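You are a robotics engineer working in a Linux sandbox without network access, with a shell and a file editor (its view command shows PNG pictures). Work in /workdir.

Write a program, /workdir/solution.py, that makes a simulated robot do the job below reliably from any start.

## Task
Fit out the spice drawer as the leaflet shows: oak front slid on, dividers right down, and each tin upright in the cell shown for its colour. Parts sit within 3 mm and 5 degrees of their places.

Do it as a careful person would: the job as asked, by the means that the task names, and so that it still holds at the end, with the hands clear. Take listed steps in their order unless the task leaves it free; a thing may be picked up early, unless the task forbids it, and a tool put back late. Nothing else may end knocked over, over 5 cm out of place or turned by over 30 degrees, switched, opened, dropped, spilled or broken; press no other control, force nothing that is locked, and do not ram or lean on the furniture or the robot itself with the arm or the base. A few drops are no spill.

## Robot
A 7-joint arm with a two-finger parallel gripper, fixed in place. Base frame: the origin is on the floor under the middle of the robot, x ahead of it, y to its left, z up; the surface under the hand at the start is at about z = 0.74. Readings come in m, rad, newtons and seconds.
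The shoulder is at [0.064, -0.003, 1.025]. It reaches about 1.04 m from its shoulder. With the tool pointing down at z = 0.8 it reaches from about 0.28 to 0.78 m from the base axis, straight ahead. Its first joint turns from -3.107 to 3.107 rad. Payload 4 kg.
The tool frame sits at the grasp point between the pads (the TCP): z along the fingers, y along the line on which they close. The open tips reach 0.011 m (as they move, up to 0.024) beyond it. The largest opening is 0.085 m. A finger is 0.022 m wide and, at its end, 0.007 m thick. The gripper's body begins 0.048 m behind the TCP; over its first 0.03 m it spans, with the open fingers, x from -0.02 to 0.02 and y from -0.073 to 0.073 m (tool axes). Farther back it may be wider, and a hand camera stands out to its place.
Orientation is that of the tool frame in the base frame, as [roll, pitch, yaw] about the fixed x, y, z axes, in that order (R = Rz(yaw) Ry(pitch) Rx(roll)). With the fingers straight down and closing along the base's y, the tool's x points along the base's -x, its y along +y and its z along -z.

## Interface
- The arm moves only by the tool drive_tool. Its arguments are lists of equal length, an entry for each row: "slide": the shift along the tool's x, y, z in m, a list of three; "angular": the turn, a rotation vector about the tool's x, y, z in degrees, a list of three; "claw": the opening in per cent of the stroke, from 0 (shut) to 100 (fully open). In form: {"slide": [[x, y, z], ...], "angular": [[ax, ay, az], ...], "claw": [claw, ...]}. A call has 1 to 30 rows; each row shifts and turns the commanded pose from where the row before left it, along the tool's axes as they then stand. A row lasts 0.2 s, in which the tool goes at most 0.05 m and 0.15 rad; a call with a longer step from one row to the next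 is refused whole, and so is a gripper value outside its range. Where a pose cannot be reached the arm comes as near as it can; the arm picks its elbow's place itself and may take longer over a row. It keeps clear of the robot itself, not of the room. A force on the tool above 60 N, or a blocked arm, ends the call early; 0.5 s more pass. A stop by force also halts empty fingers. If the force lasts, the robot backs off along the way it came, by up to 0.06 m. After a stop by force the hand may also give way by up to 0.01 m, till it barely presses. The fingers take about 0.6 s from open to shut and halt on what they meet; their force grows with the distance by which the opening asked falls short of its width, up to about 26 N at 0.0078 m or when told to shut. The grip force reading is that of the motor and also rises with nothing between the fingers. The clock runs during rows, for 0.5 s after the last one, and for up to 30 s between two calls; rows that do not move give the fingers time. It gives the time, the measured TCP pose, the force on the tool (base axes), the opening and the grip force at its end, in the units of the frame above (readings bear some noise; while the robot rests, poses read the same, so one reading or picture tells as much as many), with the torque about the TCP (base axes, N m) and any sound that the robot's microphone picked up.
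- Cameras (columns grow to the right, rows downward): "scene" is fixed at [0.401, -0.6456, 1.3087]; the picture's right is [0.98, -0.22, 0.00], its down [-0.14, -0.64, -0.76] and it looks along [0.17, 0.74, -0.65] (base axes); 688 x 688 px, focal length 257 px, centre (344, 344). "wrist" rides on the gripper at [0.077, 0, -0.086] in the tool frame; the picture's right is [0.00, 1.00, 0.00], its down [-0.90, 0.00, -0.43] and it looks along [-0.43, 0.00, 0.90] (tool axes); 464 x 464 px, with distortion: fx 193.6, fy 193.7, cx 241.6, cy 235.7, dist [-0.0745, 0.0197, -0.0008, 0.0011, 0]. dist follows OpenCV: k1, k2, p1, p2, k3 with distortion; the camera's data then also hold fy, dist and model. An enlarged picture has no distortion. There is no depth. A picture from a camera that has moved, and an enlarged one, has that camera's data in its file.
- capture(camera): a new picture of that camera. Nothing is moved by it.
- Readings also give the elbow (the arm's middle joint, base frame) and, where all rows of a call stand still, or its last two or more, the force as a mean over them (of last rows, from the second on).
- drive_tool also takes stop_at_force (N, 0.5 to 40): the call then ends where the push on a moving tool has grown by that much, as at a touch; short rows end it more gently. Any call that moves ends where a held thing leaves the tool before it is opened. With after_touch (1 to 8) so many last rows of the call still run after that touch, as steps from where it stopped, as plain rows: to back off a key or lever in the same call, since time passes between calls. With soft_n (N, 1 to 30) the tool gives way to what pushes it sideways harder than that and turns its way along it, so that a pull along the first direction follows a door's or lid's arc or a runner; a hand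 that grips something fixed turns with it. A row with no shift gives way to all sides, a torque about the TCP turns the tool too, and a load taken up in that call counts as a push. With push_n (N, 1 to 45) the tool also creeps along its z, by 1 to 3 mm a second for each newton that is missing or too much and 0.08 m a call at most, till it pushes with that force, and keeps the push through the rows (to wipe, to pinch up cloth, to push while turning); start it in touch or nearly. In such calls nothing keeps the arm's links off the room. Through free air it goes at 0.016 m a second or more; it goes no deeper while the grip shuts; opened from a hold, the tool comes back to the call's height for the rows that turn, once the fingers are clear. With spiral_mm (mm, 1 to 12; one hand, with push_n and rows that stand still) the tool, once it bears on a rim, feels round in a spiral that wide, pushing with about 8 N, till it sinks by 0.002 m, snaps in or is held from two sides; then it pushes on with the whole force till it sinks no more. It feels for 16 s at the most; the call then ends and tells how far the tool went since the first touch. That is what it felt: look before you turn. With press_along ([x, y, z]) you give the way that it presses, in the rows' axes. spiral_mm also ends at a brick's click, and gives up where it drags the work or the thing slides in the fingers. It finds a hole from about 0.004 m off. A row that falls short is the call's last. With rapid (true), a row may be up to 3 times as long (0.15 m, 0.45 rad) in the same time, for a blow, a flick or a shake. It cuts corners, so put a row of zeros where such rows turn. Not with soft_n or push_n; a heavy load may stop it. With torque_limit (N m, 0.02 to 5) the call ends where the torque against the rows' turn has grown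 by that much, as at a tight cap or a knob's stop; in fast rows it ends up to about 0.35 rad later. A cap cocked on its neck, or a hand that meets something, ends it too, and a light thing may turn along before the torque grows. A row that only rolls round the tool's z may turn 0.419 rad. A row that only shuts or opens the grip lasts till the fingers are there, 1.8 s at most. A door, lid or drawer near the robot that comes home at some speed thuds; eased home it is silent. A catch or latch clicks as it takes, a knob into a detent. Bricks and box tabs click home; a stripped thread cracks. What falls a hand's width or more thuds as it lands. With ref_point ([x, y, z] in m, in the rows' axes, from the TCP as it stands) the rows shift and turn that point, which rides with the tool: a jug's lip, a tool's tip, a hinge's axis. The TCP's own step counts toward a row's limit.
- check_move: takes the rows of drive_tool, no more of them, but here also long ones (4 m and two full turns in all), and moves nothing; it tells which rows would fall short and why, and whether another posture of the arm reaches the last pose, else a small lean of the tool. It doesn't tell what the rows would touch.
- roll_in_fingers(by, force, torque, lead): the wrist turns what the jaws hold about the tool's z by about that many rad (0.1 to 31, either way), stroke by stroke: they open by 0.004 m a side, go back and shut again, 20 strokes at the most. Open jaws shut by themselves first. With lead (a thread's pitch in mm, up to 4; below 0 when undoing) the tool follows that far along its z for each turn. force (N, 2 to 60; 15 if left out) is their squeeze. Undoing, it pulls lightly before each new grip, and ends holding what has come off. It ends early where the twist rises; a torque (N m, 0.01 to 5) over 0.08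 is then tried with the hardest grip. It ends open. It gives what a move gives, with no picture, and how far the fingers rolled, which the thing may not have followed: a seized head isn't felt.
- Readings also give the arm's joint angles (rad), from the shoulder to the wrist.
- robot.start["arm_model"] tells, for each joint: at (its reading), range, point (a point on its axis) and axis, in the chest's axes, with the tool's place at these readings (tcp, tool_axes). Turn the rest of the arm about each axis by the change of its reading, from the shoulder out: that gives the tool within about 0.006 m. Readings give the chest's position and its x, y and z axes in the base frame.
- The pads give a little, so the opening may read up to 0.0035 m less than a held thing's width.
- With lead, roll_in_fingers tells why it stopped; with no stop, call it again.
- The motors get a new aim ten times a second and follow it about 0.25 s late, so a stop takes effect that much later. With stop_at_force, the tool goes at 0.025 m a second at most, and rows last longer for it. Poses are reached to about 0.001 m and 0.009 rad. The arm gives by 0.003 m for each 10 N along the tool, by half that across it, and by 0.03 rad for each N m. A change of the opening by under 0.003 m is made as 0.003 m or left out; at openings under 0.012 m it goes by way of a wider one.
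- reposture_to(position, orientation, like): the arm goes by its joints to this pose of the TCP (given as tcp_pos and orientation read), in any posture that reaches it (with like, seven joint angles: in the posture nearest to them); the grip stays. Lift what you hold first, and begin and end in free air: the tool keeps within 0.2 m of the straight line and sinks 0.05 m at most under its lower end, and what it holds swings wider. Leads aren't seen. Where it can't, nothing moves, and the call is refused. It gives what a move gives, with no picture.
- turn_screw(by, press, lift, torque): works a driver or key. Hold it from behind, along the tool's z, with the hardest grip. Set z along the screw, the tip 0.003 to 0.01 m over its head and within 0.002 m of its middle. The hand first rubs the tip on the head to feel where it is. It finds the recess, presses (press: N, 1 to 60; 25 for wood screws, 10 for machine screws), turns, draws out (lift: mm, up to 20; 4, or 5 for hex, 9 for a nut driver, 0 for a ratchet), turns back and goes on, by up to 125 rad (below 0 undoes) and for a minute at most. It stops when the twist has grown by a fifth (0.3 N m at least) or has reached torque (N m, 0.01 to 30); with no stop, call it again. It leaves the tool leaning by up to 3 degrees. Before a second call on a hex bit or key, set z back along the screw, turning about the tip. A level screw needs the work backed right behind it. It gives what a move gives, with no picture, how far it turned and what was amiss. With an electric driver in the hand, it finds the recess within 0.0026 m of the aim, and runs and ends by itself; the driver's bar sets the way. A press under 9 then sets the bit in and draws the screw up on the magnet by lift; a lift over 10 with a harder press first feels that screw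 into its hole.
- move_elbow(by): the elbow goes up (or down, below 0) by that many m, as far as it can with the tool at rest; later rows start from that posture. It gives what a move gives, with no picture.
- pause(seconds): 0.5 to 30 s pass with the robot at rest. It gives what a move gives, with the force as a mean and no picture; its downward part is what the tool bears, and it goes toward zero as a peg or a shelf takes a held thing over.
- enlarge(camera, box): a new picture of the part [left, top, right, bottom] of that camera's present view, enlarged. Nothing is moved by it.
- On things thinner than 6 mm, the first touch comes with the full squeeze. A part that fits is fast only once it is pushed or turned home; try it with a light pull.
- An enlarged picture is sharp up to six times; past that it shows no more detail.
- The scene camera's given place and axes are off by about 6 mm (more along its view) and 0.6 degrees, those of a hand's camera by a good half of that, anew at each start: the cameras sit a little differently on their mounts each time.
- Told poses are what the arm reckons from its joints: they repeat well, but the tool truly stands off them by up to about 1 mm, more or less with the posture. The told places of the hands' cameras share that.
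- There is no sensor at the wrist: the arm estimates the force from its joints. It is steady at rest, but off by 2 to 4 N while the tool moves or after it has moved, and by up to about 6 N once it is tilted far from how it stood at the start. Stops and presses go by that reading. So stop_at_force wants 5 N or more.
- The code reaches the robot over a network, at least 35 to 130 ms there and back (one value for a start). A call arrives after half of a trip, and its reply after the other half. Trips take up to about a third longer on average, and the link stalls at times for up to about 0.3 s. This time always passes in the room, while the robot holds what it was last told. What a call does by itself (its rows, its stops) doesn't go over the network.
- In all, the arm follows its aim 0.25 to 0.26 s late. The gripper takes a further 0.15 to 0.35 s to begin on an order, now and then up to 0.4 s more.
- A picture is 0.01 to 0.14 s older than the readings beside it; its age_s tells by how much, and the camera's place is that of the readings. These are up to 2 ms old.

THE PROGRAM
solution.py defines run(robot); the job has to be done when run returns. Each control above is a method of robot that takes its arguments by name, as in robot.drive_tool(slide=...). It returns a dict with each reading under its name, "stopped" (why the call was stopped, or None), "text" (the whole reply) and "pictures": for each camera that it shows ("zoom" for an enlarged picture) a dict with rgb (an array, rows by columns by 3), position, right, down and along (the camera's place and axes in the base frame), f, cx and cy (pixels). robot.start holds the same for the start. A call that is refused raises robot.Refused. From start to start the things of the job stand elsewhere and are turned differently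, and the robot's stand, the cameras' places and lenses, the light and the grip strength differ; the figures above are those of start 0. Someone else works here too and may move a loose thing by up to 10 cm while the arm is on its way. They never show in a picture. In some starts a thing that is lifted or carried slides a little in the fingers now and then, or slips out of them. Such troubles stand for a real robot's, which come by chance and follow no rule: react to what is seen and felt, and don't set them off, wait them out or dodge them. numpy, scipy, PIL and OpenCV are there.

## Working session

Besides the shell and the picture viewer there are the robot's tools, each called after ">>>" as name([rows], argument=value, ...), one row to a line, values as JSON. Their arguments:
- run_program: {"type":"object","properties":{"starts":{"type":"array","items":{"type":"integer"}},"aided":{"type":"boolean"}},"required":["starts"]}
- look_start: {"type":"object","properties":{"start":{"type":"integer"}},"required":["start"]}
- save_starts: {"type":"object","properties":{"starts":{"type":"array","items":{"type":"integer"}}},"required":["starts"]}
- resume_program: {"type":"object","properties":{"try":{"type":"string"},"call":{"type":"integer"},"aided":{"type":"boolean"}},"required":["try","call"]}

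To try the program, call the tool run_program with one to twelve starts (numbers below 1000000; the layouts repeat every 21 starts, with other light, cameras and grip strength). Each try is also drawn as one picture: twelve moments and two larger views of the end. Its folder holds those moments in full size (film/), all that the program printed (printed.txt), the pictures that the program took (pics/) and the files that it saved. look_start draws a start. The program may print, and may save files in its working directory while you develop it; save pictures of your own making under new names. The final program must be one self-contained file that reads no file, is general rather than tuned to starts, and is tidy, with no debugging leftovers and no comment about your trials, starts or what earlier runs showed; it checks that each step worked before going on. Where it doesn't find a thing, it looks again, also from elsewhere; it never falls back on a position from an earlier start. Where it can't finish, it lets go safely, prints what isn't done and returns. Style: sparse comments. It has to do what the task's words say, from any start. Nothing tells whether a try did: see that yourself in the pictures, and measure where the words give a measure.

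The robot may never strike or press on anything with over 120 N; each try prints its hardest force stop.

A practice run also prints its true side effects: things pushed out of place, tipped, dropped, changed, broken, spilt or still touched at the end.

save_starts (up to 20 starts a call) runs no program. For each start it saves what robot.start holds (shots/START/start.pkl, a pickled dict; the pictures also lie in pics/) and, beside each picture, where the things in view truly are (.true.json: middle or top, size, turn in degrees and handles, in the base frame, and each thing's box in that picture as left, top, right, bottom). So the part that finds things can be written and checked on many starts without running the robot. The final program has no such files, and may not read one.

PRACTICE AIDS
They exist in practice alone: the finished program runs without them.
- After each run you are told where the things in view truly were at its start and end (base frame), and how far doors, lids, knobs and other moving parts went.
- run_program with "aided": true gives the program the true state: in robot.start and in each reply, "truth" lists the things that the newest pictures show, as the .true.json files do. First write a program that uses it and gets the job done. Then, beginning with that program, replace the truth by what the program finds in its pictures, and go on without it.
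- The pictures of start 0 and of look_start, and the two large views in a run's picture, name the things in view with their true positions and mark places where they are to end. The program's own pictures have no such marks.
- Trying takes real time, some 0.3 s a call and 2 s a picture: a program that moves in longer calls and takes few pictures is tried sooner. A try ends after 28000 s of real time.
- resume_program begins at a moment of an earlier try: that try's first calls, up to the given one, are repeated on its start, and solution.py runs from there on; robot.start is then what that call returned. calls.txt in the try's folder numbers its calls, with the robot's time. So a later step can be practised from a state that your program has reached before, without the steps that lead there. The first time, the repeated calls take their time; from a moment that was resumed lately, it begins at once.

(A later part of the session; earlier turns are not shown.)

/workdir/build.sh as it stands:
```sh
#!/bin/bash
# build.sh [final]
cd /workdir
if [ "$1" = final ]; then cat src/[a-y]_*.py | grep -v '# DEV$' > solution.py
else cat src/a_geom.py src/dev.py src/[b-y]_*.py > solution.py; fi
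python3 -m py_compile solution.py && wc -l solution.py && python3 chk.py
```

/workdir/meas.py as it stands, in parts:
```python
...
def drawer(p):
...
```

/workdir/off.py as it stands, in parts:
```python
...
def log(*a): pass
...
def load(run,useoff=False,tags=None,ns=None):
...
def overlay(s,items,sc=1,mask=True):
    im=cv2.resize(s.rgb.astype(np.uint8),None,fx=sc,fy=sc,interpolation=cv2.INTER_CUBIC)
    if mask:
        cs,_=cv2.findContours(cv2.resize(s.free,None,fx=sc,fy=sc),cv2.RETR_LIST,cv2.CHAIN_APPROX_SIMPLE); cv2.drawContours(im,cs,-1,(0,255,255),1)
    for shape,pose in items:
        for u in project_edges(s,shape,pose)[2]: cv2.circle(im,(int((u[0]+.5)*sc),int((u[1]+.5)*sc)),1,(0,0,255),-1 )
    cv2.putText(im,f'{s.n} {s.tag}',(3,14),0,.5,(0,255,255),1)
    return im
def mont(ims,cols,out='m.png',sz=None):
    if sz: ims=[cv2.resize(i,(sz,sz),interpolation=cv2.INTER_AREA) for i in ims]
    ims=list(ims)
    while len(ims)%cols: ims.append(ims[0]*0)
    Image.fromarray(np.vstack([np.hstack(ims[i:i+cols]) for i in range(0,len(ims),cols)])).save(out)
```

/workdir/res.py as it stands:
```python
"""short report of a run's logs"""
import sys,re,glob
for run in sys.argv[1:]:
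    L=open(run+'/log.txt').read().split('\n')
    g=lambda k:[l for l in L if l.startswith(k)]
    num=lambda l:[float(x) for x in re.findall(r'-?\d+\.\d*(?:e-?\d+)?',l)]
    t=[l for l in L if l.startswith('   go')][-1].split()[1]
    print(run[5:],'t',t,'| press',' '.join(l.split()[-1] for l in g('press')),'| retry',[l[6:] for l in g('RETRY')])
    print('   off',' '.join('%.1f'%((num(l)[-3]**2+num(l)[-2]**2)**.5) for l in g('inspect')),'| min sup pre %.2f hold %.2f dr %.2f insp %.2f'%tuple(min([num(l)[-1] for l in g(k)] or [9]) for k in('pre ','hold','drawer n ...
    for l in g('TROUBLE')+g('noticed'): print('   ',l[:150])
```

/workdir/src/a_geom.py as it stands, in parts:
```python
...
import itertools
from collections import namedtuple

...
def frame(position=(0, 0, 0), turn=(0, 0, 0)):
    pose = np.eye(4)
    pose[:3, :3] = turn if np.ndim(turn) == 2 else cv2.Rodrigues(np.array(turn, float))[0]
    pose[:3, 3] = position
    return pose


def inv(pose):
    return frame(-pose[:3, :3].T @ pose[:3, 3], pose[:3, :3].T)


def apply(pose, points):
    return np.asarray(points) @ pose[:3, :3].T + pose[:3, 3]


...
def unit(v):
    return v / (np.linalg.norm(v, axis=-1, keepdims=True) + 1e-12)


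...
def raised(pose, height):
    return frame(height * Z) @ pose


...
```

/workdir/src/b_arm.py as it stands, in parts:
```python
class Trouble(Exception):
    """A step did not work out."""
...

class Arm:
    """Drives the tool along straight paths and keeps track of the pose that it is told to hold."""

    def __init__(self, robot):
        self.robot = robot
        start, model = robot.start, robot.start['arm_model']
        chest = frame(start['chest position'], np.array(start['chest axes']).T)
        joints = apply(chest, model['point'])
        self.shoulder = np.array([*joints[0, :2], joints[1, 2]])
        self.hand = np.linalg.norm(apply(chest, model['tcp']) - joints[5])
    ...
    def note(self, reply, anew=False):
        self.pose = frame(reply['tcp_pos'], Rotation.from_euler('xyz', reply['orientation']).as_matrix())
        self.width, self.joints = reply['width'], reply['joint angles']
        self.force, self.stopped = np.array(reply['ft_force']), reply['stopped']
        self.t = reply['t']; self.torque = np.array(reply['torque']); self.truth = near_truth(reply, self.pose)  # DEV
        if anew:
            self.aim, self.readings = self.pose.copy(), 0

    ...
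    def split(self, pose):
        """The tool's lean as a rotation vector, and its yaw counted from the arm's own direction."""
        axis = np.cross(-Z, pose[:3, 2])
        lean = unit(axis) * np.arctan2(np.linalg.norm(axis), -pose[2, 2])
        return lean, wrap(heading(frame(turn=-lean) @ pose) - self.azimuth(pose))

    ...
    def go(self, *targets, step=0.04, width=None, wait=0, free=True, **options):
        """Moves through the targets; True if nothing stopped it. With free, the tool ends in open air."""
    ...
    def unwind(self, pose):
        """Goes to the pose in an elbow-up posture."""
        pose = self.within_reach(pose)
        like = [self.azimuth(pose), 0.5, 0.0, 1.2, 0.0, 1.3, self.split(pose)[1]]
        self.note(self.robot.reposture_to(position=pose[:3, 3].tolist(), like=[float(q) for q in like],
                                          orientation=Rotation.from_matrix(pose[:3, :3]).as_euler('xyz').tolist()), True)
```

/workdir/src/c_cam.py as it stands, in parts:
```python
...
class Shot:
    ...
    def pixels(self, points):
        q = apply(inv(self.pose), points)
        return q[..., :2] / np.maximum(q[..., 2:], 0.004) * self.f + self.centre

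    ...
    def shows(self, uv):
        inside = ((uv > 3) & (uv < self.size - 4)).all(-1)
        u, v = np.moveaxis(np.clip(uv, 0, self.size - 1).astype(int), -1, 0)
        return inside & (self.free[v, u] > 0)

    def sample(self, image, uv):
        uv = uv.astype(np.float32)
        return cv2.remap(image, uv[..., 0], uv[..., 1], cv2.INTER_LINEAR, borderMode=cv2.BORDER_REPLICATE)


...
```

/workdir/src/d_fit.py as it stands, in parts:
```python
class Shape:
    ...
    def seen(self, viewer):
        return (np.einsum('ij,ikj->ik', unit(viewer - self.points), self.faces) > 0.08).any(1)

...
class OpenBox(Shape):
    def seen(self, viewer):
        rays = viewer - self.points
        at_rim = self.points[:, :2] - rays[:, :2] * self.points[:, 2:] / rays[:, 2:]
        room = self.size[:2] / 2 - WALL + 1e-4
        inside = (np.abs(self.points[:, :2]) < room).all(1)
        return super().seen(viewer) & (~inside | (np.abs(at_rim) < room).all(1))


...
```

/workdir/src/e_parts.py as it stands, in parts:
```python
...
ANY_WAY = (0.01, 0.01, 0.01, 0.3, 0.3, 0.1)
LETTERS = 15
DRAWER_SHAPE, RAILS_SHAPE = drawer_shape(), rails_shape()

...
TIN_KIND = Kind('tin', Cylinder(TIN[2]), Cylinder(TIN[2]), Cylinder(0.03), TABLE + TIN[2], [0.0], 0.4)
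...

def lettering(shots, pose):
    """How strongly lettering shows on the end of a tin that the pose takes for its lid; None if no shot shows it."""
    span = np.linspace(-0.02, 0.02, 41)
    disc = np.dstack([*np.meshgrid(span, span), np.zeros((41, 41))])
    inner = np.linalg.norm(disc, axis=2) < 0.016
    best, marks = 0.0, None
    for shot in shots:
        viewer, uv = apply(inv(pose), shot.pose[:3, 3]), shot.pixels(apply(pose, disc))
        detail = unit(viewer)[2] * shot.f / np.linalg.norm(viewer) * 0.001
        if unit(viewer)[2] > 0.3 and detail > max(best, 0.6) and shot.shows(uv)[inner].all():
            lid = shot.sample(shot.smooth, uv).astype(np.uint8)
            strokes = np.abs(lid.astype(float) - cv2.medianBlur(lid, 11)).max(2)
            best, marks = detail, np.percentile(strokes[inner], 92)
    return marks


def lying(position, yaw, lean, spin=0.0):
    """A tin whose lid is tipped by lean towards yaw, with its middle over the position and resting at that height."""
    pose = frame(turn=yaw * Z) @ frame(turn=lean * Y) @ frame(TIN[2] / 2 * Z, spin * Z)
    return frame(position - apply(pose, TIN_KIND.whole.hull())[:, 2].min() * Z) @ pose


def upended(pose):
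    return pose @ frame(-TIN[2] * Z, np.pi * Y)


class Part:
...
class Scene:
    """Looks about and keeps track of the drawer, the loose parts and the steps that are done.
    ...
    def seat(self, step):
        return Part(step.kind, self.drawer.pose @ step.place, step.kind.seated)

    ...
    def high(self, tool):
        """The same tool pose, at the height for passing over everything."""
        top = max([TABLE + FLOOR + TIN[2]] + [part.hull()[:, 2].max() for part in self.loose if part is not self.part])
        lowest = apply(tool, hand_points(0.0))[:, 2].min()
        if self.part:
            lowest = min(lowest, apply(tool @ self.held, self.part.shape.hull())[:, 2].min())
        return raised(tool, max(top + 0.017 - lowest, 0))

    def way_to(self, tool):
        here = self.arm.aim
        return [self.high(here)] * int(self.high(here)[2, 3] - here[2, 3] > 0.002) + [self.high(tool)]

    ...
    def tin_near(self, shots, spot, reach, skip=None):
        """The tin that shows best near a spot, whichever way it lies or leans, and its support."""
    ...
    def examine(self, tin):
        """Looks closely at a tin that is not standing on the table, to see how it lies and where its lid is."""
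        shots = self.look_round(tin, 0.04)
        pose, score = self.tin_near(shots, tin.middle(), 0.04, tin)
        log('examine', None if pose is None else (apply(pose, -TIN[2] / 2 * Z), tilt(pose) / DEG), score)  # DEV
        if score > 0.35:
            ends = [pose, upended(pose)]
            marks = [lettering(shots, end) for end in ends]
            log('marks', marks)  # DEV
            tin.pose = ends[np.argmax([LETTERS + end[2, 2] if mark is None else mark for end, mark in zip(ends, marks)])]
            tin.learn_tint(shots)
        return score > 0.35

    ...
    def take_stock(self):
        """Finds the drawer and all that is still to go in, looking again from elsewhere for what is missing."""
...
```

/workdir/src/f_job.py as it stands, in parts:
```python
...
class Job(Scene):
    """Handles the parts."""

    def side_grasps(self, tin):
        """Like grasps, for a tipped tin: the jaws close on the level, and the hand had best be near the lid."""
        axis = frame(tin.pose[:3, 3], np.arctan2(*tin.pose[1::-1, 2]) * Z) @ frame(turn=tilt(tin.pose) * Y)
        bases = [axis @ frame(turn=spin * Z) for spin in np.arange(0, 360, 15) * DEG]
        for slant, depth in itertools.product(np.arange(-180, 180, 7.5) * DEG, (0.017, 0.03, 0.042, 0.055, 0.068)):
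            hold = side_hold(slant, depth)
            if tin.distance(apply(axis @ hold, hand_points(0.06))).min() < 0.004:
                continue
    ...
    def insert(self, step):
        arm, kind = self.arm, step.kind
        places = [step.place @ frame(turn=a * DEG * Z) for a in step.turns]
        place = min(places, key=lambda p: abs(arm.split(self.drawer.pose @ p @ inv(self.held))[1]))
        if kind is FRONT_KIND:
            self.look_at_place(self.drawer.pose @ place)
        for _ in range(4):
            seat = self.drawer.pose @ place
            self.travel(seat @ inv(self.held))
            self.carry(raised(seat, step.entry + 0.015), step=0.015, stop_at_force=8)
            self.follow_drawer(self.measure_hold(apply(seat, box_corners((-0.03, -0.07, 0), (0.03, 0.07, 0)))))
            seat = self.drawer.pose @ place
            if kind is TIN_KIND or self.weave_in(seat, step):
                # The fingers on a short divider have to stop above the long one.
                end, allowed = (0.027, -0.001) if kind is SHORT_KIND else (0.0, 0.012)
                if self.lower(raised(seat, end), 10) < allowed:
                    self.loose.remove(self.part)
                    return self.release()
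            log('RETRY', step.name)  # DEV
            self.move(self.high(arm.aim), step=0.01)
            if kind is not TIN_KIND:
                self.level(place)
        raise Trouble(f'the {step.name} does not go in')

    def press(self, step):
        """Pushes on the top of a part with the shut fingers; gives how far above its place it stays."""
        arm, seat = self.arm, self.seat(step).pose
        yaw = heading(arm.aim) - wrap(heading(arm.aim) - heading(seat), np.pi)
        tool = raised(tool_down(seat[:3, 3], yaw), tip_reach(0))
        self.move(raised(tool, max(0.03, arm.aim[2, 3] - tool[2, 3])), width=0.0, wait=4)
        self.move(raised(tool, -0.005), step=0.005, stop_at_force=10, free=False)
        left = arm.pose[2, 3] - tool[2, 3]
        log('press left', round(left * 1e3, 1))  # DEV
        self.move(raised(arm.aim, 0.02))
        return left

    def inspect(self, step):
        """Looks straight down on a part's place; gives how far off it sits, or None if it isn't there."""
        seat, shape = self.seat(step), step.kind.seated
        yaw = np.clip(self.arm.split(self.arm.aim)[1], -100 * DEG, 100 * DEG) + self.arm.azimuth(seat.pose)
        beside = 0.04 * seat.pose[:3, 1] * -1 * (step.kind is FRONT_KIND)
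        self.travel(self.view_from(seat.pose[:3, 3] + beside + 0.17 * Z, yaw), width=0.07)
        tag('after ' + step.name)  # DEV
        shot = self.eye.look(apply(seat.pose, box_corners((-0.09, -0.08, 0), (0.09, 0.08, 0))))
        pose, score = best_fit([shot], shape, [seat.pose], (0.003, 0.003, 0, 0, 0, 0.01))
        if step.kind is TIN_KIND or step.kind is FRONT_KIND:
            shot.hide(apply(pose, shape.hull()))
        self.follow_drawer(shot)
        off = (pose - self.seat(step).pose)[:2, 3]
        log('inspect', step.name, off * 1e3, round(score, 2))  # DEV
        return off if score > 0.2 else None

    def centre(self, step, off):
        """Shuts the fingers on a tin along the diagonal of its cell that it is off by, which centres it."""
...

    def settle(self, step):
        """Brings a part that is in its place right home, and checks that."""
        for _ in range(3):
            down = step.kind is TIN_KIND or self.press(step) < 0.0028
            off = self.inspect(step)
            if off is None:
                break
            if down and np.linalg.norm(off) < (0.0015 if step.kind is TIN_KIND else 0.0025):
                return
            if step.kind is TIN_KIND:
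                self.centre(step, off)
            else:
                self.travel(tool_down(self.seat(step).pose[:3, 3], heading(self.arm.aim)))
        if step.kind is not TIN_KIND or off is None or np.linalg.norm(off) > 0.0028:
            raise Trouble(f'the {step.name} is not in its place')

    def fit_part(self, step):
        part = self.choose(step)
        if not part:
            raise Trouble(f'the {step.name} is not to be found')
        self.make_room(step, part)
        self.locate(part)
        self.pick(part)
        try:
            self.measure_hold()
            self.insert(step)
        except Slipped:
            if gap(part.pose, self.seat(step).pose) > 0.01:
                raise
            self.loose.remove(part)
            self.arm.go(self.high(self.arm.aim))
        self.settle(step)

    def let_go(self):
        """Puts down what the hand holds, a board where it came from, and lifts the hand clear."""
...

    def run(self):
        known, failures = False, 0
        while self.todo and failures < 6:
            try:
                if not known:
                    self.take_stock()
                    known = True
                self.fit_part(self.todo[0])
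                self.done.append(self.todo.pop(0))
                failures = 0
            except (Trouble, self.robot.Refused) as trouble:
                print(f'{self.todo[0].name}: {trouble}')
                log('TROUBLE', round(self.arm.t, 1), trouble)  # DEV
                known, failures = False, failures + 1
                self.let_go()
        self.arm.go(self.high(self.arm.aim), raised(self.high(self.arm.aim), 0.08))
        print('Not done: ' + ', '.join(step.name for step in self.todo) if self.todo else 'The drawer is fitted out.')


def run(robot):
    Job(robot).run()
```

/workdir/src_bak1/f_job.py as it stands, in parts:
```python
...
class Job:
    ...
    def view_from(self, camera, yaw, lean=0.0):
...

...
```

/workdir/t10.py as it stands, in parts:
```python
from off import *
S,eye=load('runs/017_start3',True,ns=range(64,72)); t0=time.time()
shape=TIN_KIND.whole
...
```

```bash
cd /workdir && grep -v "^   go\|^==\|shot\|  part" runs/018_start7/log.txt | cut -c1-200; python3 - <<'E'
from off import *
S,eye=load('runs/018_start7',True,tags=['round'])
mont([overlay(s,[],mask=False) for s in S[:18]],6,sz=230)
E
```

```text
drawer far [ 0.569  -0.0618  0.7974] 0.6
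drawer [ 0.5683 -0.0589  0.7976] -89.94352383448289 [0.73, 0.78, 0.68, 0.66] cal [-2.881  0.198 -1.058] [-0.106  0.074 -0.138]
find tin [0.78 0.67 0.69 0.75 0.59 0.72 0.55 0.58 0.64 0.69 0.23 0.18 0.18 0.14 0.22 0.11 0.16 0.17]
find oak front [0.68 0.13 0.12 0.23 0.14 0.14 0.12 0.21 0.2 ]
find long divider [0.58 0.35 0.35 0.27 0.27 0.28 0.2  0.19 0.29]
find short divider [0.72 0.71 0.73 0.72 0.46 0.43 0.36 0.37 0.29 0.3  0.49 0.26]
grasp tin 0.0 [ 0.4301 -0.2598  0.8192] yaw -35 lean [ 0.  0. -0.] 0.072
pre [ 0.4303 -0.2598  0.8251] moved [ 0.131  0.032 -0.043] -0.0 support 0.62
spill room 0.029366898311531844
grasp tin 0.0 [0.4317 0.1876 0.8192] yaw 27 lean [-0.  0.  0.] 0.072
pre [0.4317 0.1876 0.825 ] moved [-0.026  0.005 -0.081] 0.0 support 0.64
spill room -0.0024033123510230903
drawer far [ 0.5685 -0.059   0.7973] 0.67
find tin [0.79 0.66 0.72 0.75 0.56 0.73 0.55 0.67 0.22 0.26 0.17 0.15 0.2  0.17 0.16 0.18 0.12 0.14]
closer tin [0.6917 0.3995 0.825 ] 0.26 0.1
closer tin [ 0.601  -0.6514  0.825 ] 0.22 0.08
closer tin [ 0.5394 -0.6131  0.825 ] 0.17 0.04
find oak front [0.68 0.18 0.12 0.12 0.14 0.12 0.13 0.2  0.2 ]
find long divider [0.57 0.33 0.37 0.26 0.29 0.25 0.18 0.28 0.29]
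find short divider [0.68 0.7  0.68 0.68 0.47 0.34 0.5  0.38 0.28 0.24 0.48 0.24]
tipped [0.4317 0.1876 0.7825] 0.24
tipped [0.4   0.225 0.74 ] 0.25
tipped [0.4   0.075 0.74 ] 0.58
examine (array([0.4643, 0.0485, 0.7877]), np.float64(37.23143789793011)) 0.5658195928983147
marks [np.float64(92.63999999999999), None]
tipped [0.4   0.075 0.74 ] 0.38
examine (array([0.3421, 0.0284, 0.7886]), np.float64(77.57475375995023)) 0.14813702077072766
tipped [0.55  0.225 0.74 ] 0.25
tipped [0.55  0.075 0.74 ] 0.31
tipped [0.4   0.375 0.74 ] 0.19
tipped [0.55  0.375 0.74 ] 0.21
tipped [ 0.4   -0.075  0.74 ] 0.71
examine (array([ 0.4214, -0.1282,  0.7637]), np.float64(90.63627561243301)) 0.6306982745670827
marks [np.float64(9.0), np.float64(15.0)]
grasp tin 0.23 [0.4743 0.0452 0.8083] yaw 2 lean [ 8.87  13.812 -0.   ] 0.078
aside [0.41   0.1327 0.825 ] 0.0 lean (array([-0.1963, -0.3401,  0.    ]), np.float64(-0.8950072043553141))
lower left 15.4
examine (array([0.4098, 0.1331, 0.7831]), np.float64(0.4269098313482343)) 0.5884458904257435
marks [np.float64(80.0), None]
grasp tin 0.58 [ 0.4182 -0.1105  0.7735] yaw -80 lean [-28.897  -5.215   0.   ] 0.078
aside [ 0.41   -0.1073  0.825 ] 0.0 lean (array([ 1.0115,  0.271 , -0.    ]), np.float64(-0.9888108609851018))
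lower left 15.6
examine (array([ 0.41  , -0.1078,  0.7831]), np.float64(0.3183806863396367)) 0.6796091227656013
marks [np.float64(56.639999999999986), None]
drawer far [ 0.5684 -0.0589  0.7975] 0.67
find tin [0.78 0.66 0.69 0.77 0.58 0.74 0.55 0.66 0.56 0.69 0.24 0.26 0.18 0.14 0.22 0.17 0.11 0.12]
find oak front [0.68 0.12 0.21 0.12 0.12 0.13 0.2  0.13 0.14]
find long divider [0.59 0.34 0.36 0.28 0.27 0.29 0.18 0.3  0.18]
find short divider [0.7  0.73 0.66 0.69 0.45 0.34 0.47 0.51 0.3  0.25 0.49 0.43]
```

View /workdir/m.png

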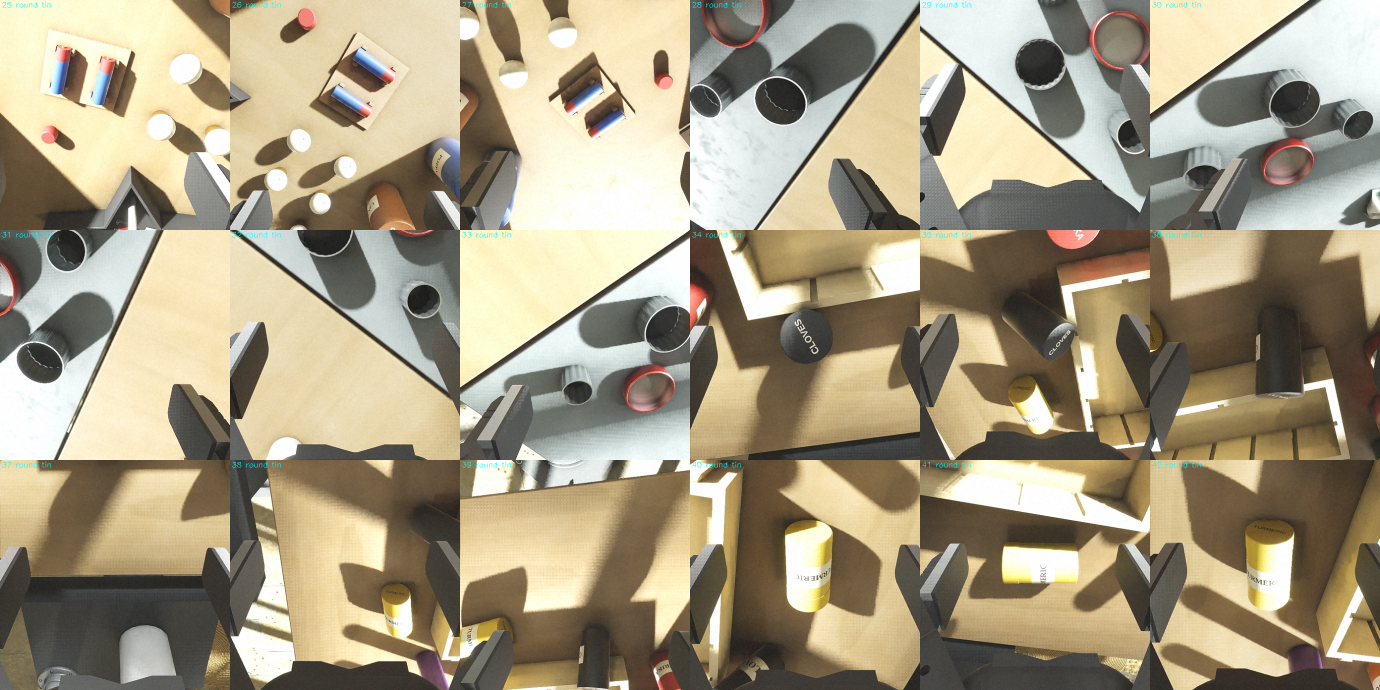

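```bash
cd /workdir && python3 - <<'E'
from off import *
S,eye=load('runs/018_start7',True,ns=[40,41,42])
sc=Scene.__new__(Scene); sc.loose=[];sc.done=[];sc.part=None; sc.drawer=Part(None,frame((0.568,-0.059,0.798),-np.pi/2*Z),DRAWER_SHAPE)
pose,score=sc.tin_near(S,np.array([0.4214,-0.128,0]),0.04); print(score)
ims=[overlay(s,[],mask=False) for s in S]
span=np.linspace(-0.026,0.026,464); disc=np.dstack([*np.meshgrid(span,span),np.zeros((464,464))])
for e in (pose,upended(pose)):
    for s in S:
        v=apply(inv(e),s.pose[:3,3])
        if unit(v)[2]>0.2: print(s.n,unit(v)[2],s.f/np.linalg.norm(v)*1e-3); ims.append(s.sample(s.smooth,s.pixels(apply(e,disc))).astype(np.uint8))
mont(ims,3)
E
```

```text
0.6303616817706584
40 0.5157798012197616 2.0408302179931304
42 0.5339636438300062 2.043047897781206
```

View /workdir/m.png

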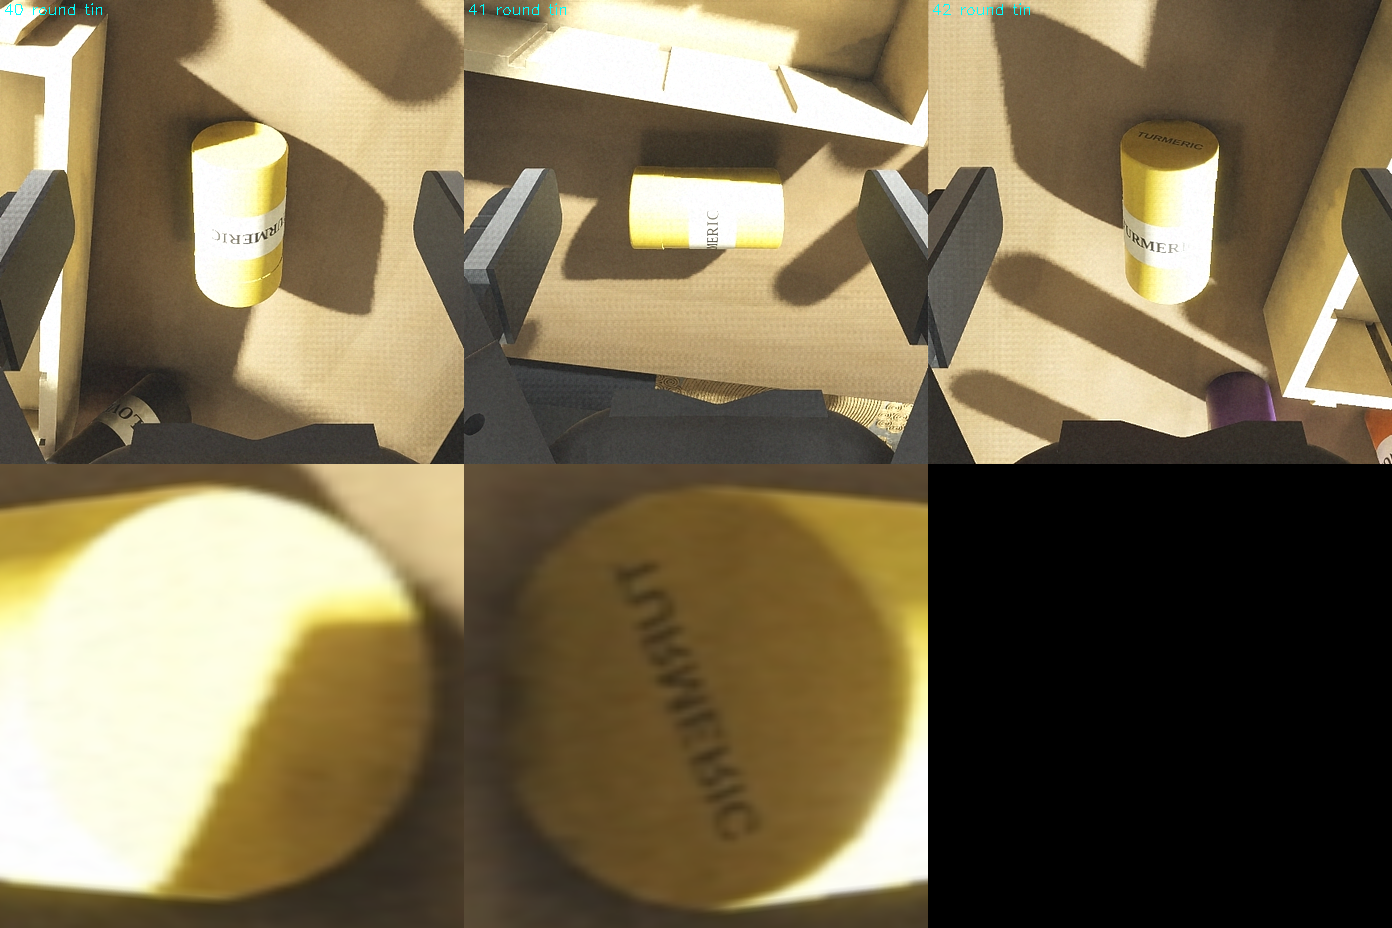

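```bash
cd /workdir && python3 - <<'E'
p='src/e_parts.py'; s=open(p).read()
a=s.index('def lettering('); b=s.index('def lying(')
s=s[:a]+'''def lettering(shots, pose):
    """How clearly a line of thin strokes crosses the end of a tin that the pose takes for its lid; None if that doesn't show."""
    span = np.linspace(-0.02, 0.02, 81)
    disc = np.dstack([*np.meshgrid(span, span), np.zeros((81, 81))])
    kernel, marks = cv2.getStructuringElement(cv2.MORPH_ELLIPSE, (7, 7)), []
    for shot in shots:
        uv = shot.pixels(apply(pose, disc))
        if unit(apply(inv(pose), shot.pose[:3, 3]))[2] > 0.35 and shot.shows(uv[15:-15, 15:-15]).all():
            lid = np.log(shot.sample(shot.smooth, uv) + 15).mean(2)
            strokes = cv2.morphologyEx(lid, cv2.MORPH_CLOSE, kernel) - cv2.morphologyEx(lid, cv2.MORPH_OPEN, kernel)
            bars = [cv2.warpAffine(strokes, cv2.getRotationMatrix2D((40, 40), angle, 1), (81, 81))[37:44, 12:69].mean(0)
                    for angle in range(0, 180, 6)]
            lows = np.percentile(bars, 25, axis=1)
            marks.append(lows.max() - np.median(lows))
    return max(marks, default=None)


'''+s[b:]
open(p,'w').write(s)
E
cat > t11.py <<'E'
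from off import *
import sys
rng=np.random.default_rng(0)
for run in ['runs/017_start1','runs/017_start3','runs/017_start4','runs/017_start7']:
    S,eye=load(run,True,tags=['pre tin']); L=open(run+'/log.txt').read().split('\n'); v=[];neg=[]
    for s in S:
        i=L.index(f'   shot {s.n} pre tin'); p=np.array([float(x) for x in re.findall(r'-?\d+\.\d*',L[i+1])[:3]])
        v.append(lettering([s],frame(p)))
        for k in range(12):
            a=rng.uniform(0,6.3); m=lettering([s],frame(p+[0.05*np.cos(a),0.05*np.sin(a),0]))
            if m is not None: neg.append(m)
    print(run,np.round(v,2),np.round(np.sort(neg)[-5:],3),np.median(neg))
S,eye=load('runs/018_start7',True,ns=[40,41,42])
sc=Scene.__new__(Scene); sc.loose=[];sc.done=[];sc.part=None; sc.drawer=Part(None,frame((0.568,-0.059,0.798),-np.pi/2*Z),DRAWER_SHAPE)
pose,score=sc.tin_near(S,np.array([0.4214,-0.128,0]),0.04); print(lettering(S,pose),lettering(S,upended(pose)))
E
python3 t11.py
```

```text
runs/017_start1 [0.62 0.06 0.42 0.53 0.53 0.45 0.48 0.35 0.37 0.1 ] [0.004 0.004 0.005 0.009 0.027] 0.0013571866
runs/017_start3 [0.3  0.25 0.45] [0.006 0.011 0.017 0.028 0.036] 0.003294655
runs/017_start4 [0.43 0.58 0.33 0.   0.58 0.51 0.49 0.42 0.28 0.27 0.13] [0.016 0.017 0.017 0.024 0.03 ] 0.001976858
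runs/017_start7 [0.15 0.16 0.5  0.37 0.52 0.56 0.38 0.27 0.62 0.19] [0.01  0.011 0.013 0.02  0.054] 0.003459651
0.00095290993 0.14244905
```

```bash
cd /workdir && python3 - <<'E'
from off import *
S,eye=load('runs/017_start1',True,tags=['pre tin','after pap','after jun'])
S2,eye=load('runs/017_start4',True,tags=['pre tin'])
ims=[s for s in S if s.tag!='pre tin']+[[s for s in S if s.tag=='pre tin'][k] for k in (1,9)]+[S2[-1]]
mont([overlay(s,[],mask=False) for s in ims],3,sz=340)
E
```

```text
(no output)
```

View /workdir/m.png

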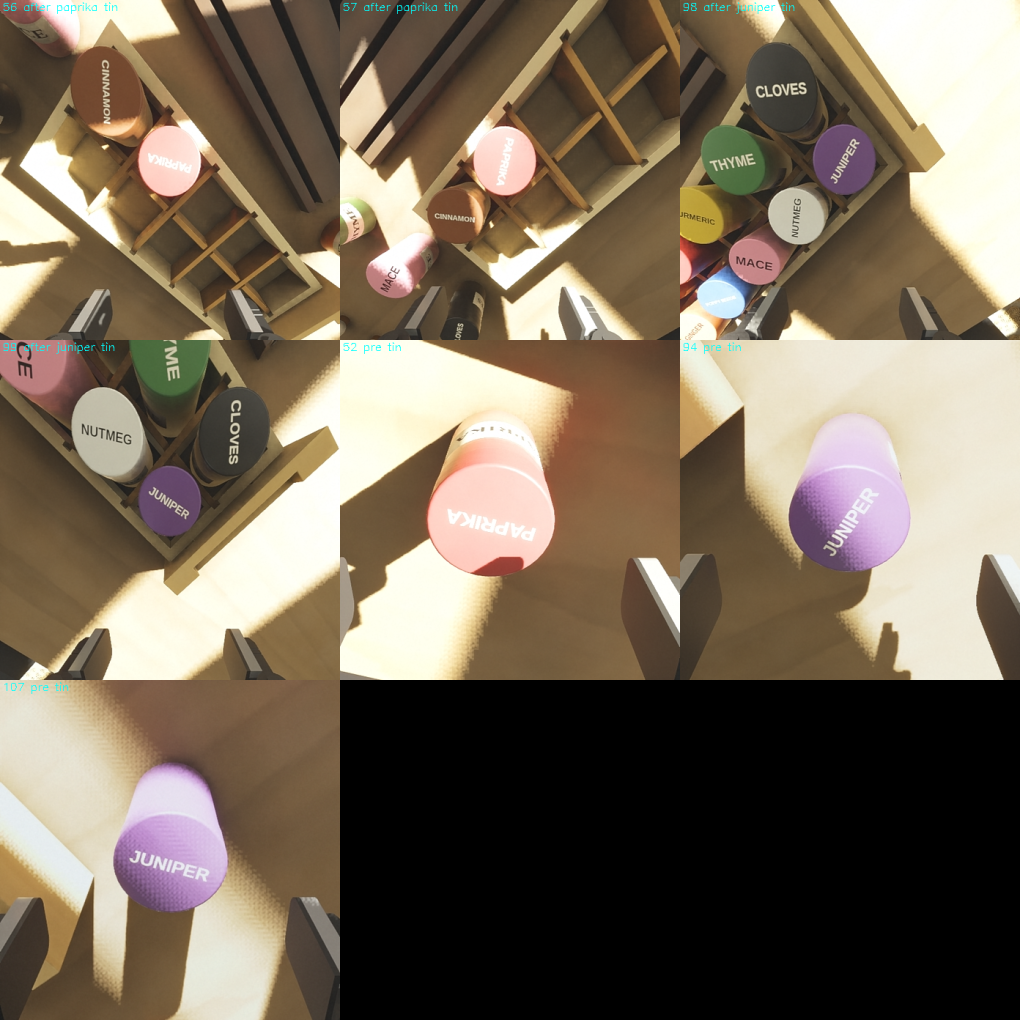

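```bash
cd /workdir && python3 - <<'E'
p='src/a_geom.py'; s=open(p).read()
s=s.replace("from collections import namedtuple","from collections import Counter, namedtuple")
open(p,'w').write(s)

p='src/b_arm.py'; s=open(p).read()
s=s.replace('''class Arm:
''','''class Missing(Trouble):
    """A part is nowhere to be seen."""


class Arm:
''')
a=s.index("        self.note(self.robot.reposture_to(")
s=s[:a]+'''        angles = Rotation.from_matrix(pose[:3, :3]).as_euler('xyz').tolist()
        try:
            self.note(self.robot.reposture_to(position=pose[:3, 3].tolist(), orientation=angles, like=[float(q) for q in like]), True)
        except self.robot.Refused:
            self.go(pose)
'''
open(p,'w').write(s)

p='src/e_parts.py'; s=open(p).read()
s=s.replace("LETTERS = 15\n","")
s=s.replace("np.argmax([LETTERS + end[2, 2] if mark is None else mark for end, mark in zip(ends, marks)])","np.argmax([0.025 + 0.002 * end[2, 2] if mark is None else mark for end, mark in zip(ends, marks)])")
open(p,'w').write(s)

p='src/f_job.py'; s=open(p).read()
s=s.replace('''    """Handles the parts."""
''','''    """Handles the parts; trim is added to the aim in the drawer, to make up for how far off the tins have landed."""

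    trim = np.zeros(3)
''')
s=s.replace('''            seat = self.drawer.pose @ place
            if kind is TIN_KIND or''','''            seat = frame(self.trim) @ self.drawer.pose @ place
            if kind is TIN_KIND or''')
s=s.replace('''        arm, seat = self.arm, self.seat(step).pose
        tools = [seat @''','''        arm, seat = self.arm, frame(self.trim) @ self.seat(step).pose
        tools = [seat @''')
a=s.index('    def settle(self, step):'); b=s.index('    def fit_part(self, step):')
s=s[:a]+'''    def settle(self, step):
        """Brings a part that is in its place right home, and checks that."""
        if step.kind is TIN_KIND:
            off = self.inspect(step)
            self.trim = np.clip(self.trim - 0.4 * np.r_[off, 0].clip(-0.002, 0.002), -0.0015, 0.0015)
            for _ in range(3):
                if np.linalg.norm(off) > 0.0016:
                    self.centre(step, off)
                    off = self.inspect(step)
            if np.linalg.norm(off) < 0.0028:
                return
        else:
            for force in (10, 16, 24):
                if self.press(step, force) < 0.0028 and np.linalg.norm(self.inspect(step)) < 0.004:
                    return
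        raise Trouble(f'the {step.name} is not in its place')

    def review(self):
        """Looks at each tin once more; one that has been shifted is centred, or else has to be done again."""
        for step in [step for step in self.done if step.kind is TIN_KIND]:
            self.done.remove(step)
            self.todo.append(step)
            if np.linalg.norm(self.inspect(step)) > 0.0022:
                self.settle(step)
            self.done.append(self.todo.pop())

'''+s[b:]
s=s.replace("def press(self, step):","def press(self, step, force):").replace("step=0.005, stop_at_force=10, free=False)","step=0.005, stop_at_force=force, free=False)")
s=s.replace("gives how far off it sits, or None if it isn't there.","gives how far off it sits.")
s=s.replace("        return off if score > 0.2 else None\n","        if score < 0.2:\n            raise Trouble(f'the {step.name} is not in its place')\n        return off\n")
s=s.replace("raise Trouble(f'the {step.name} is not to be found')","raise Missing(f'the {step.name} is not to be found')")
a=s.index('    def run(self):'); b=s.index('def run(robot):')
s=s[:a]+'''    def run(self):
        known, setbacks = False, Counter()
        while True:
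            # Tins don't depend on each other, so one that fails for good is left out.
            steps = [step for step in self.todo if setbacks[step.name] < 6 or step.kind is not TIN_KIND]
            if not steps or setbacks[steps[0].name] >= 6:
                break
            step = steps[0]
            try:
                if not known:
                    self.take_stock()
                    known = True
                self.fit_part(step)
                self.todo.remove(step)
                self.done.append(step)
                if not self.todo:
                    self.review()
            except (Trouble, self.robot.Refused) as trouble:
                print(f'{step.name}: {trouble}')
                log('TROUBLE', round(self.arm.t, 1), trouble)  # DEV
                setbacks[step.name] += 3 if isinstance(trouble, Missing) else 1
                known = False
                self.let_go()
        self.arm.go(self.high(self.arm.aim), raised(self.high(self.arm.aim), 0.08))
        print('Not done: ' + ', '.join(step.name for step in self.todo) if self.todo else 'The drawer is fitted out.')


'''+s[b:]
open(p,'w').write(s)
E
./build.sh
```

```text
1399 solution.py
unused: []
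```

>>> run_program(starts=[3])

```text
start 3: the program ran to its end; ended at 685 s after 372 calls; force stops 0; side effects: none; picture: runs/019_start3/film.png
truly, at the start (base frame, m): oak drawer front middle [0.753, -0.296, 0.786], turned 37.0 degrees; long divider middle [0.766, 0.046, 0.767], turned -94.0 degrees; short divider middle [0.685, -0.025, 0.767], turned -94.0 degrees; short divider middle [0.695, 0.127, 0.767], turned -94.0 degrees; short divider middle [0.723, -0.027, 0.767], turned -94.0 degrees; short divider middle [0.733, 0.125, 0.767], turned -94.0 degrees; cinnamon tin middle [0.608, 0.315, 0.782], turned -124.0 degrees; paprika tin middle [0.538, 0.207, 0.782], turned -90.0 degrees; turmeric tin middle [0.429, -0.255, 0.782], turned -84.0 degrees; thyme tin middle [0.702, 0.233, 0.782], turned -74.0 degrees; cloves tin middle [0.464, 0.339, 0.782], turned -37.0 degrees; ginger tin middle [0.615, -0.239, 0.782], turned -102.0 degrees; poppy seeds tin middle [0.684, 0.316, 0.782], turned -94.0 degrees; mace tin middle [0.624, 0.22, 0.782], turned -92.0 degrees; nutmeg tin middle [0.603, -0.366, 0.782], turned -94.0 degrees; juniper tin middle [0.509, -0.293, 0.782], turned -33.0 degrees
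truly, at the end (base frame, m): oak drawer front middle [0.568, -0.178, 0.787], turned -90.0 degrees; long divider middle [0.568, -0.01, 0.769], turned 90.0 degrees; short divider middle [0.568, -0.04, 0.769], turned 180.0 degrees; short divider middle [0.568, 0.02, 0.769], turned 180.0 degrees; short divider middle [0.568, -0.1, 0.769], turned 180.0 degrees; cinnamon tin middle [0.6, 0.109, 0.789], turned -109.0 degrees; turmeric tin middle [0.598, -0.011, 0.789], turned -93.0 degrees; thyme tin middle [0.598, -0.071, 0.789], turned -143.0 degrees; cloves tin middle [0.597, -0.13, 0.789], turned -123.0 degrees; ginger tin middle [0.539, 0.11, 0.789], turned 12.0 degrees; poppy seeds tin middle [0.539, 0.049, 0.789], turned -76.0 degrees; mace tin middle [0.538, -0.011, 0.789], turned -159.0 degrees; nutmeg tin middle [0.536, -0.07, 0.789], turned -105.0 degrees; juniper tin middle [0.537, -0.129, 0.789], turned -51.0 degrees; spice drawer box middle [0.568, -0.014, 0.769], turned -90.0 degrees; slotted divider stand middle [0.728, 0.049, 0.749], turned -94.0 degrees
The drawer is fitted out.
```

```bash
cd /workdir && python3 res.py runs/019* && python3 - <<'E'
p='src/f_job.py'; s=open(p).read()
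s=s.replace('''        self.arm.go(self.high(self.arm.aim), raised(self.high(self.arm.aim), 0.08))
''','''        if self.drawer:
            self.arm.go(*self.way_to(self.view_from(self.drawer.pose[:3, 3] + 0.35 * Z, 0.0)))
''')
open(p,'w').write(s)
E
./build.sh
```

```text
019_start3 t 684.7 | press -0.1 -2.1 -1.9 -1.9 -1.9 -1.9 | retry []
   off 0.8 0.8 0.4 0.4 0.0 0.2 0.5 1.4 2.2 0.7 0.5 1.9 1.2 1.2 1.2 0.9 1.3 1.6 0.9 1.0 1.3 0.7 0.8 1.3 1.0 1.3 0.7 1.5 0.9 | min sup pre 0.51 hold 0.44 dr 0.44 insp 0.41 margin 8.7 closer 0
1400 solution.py
unused: []
```

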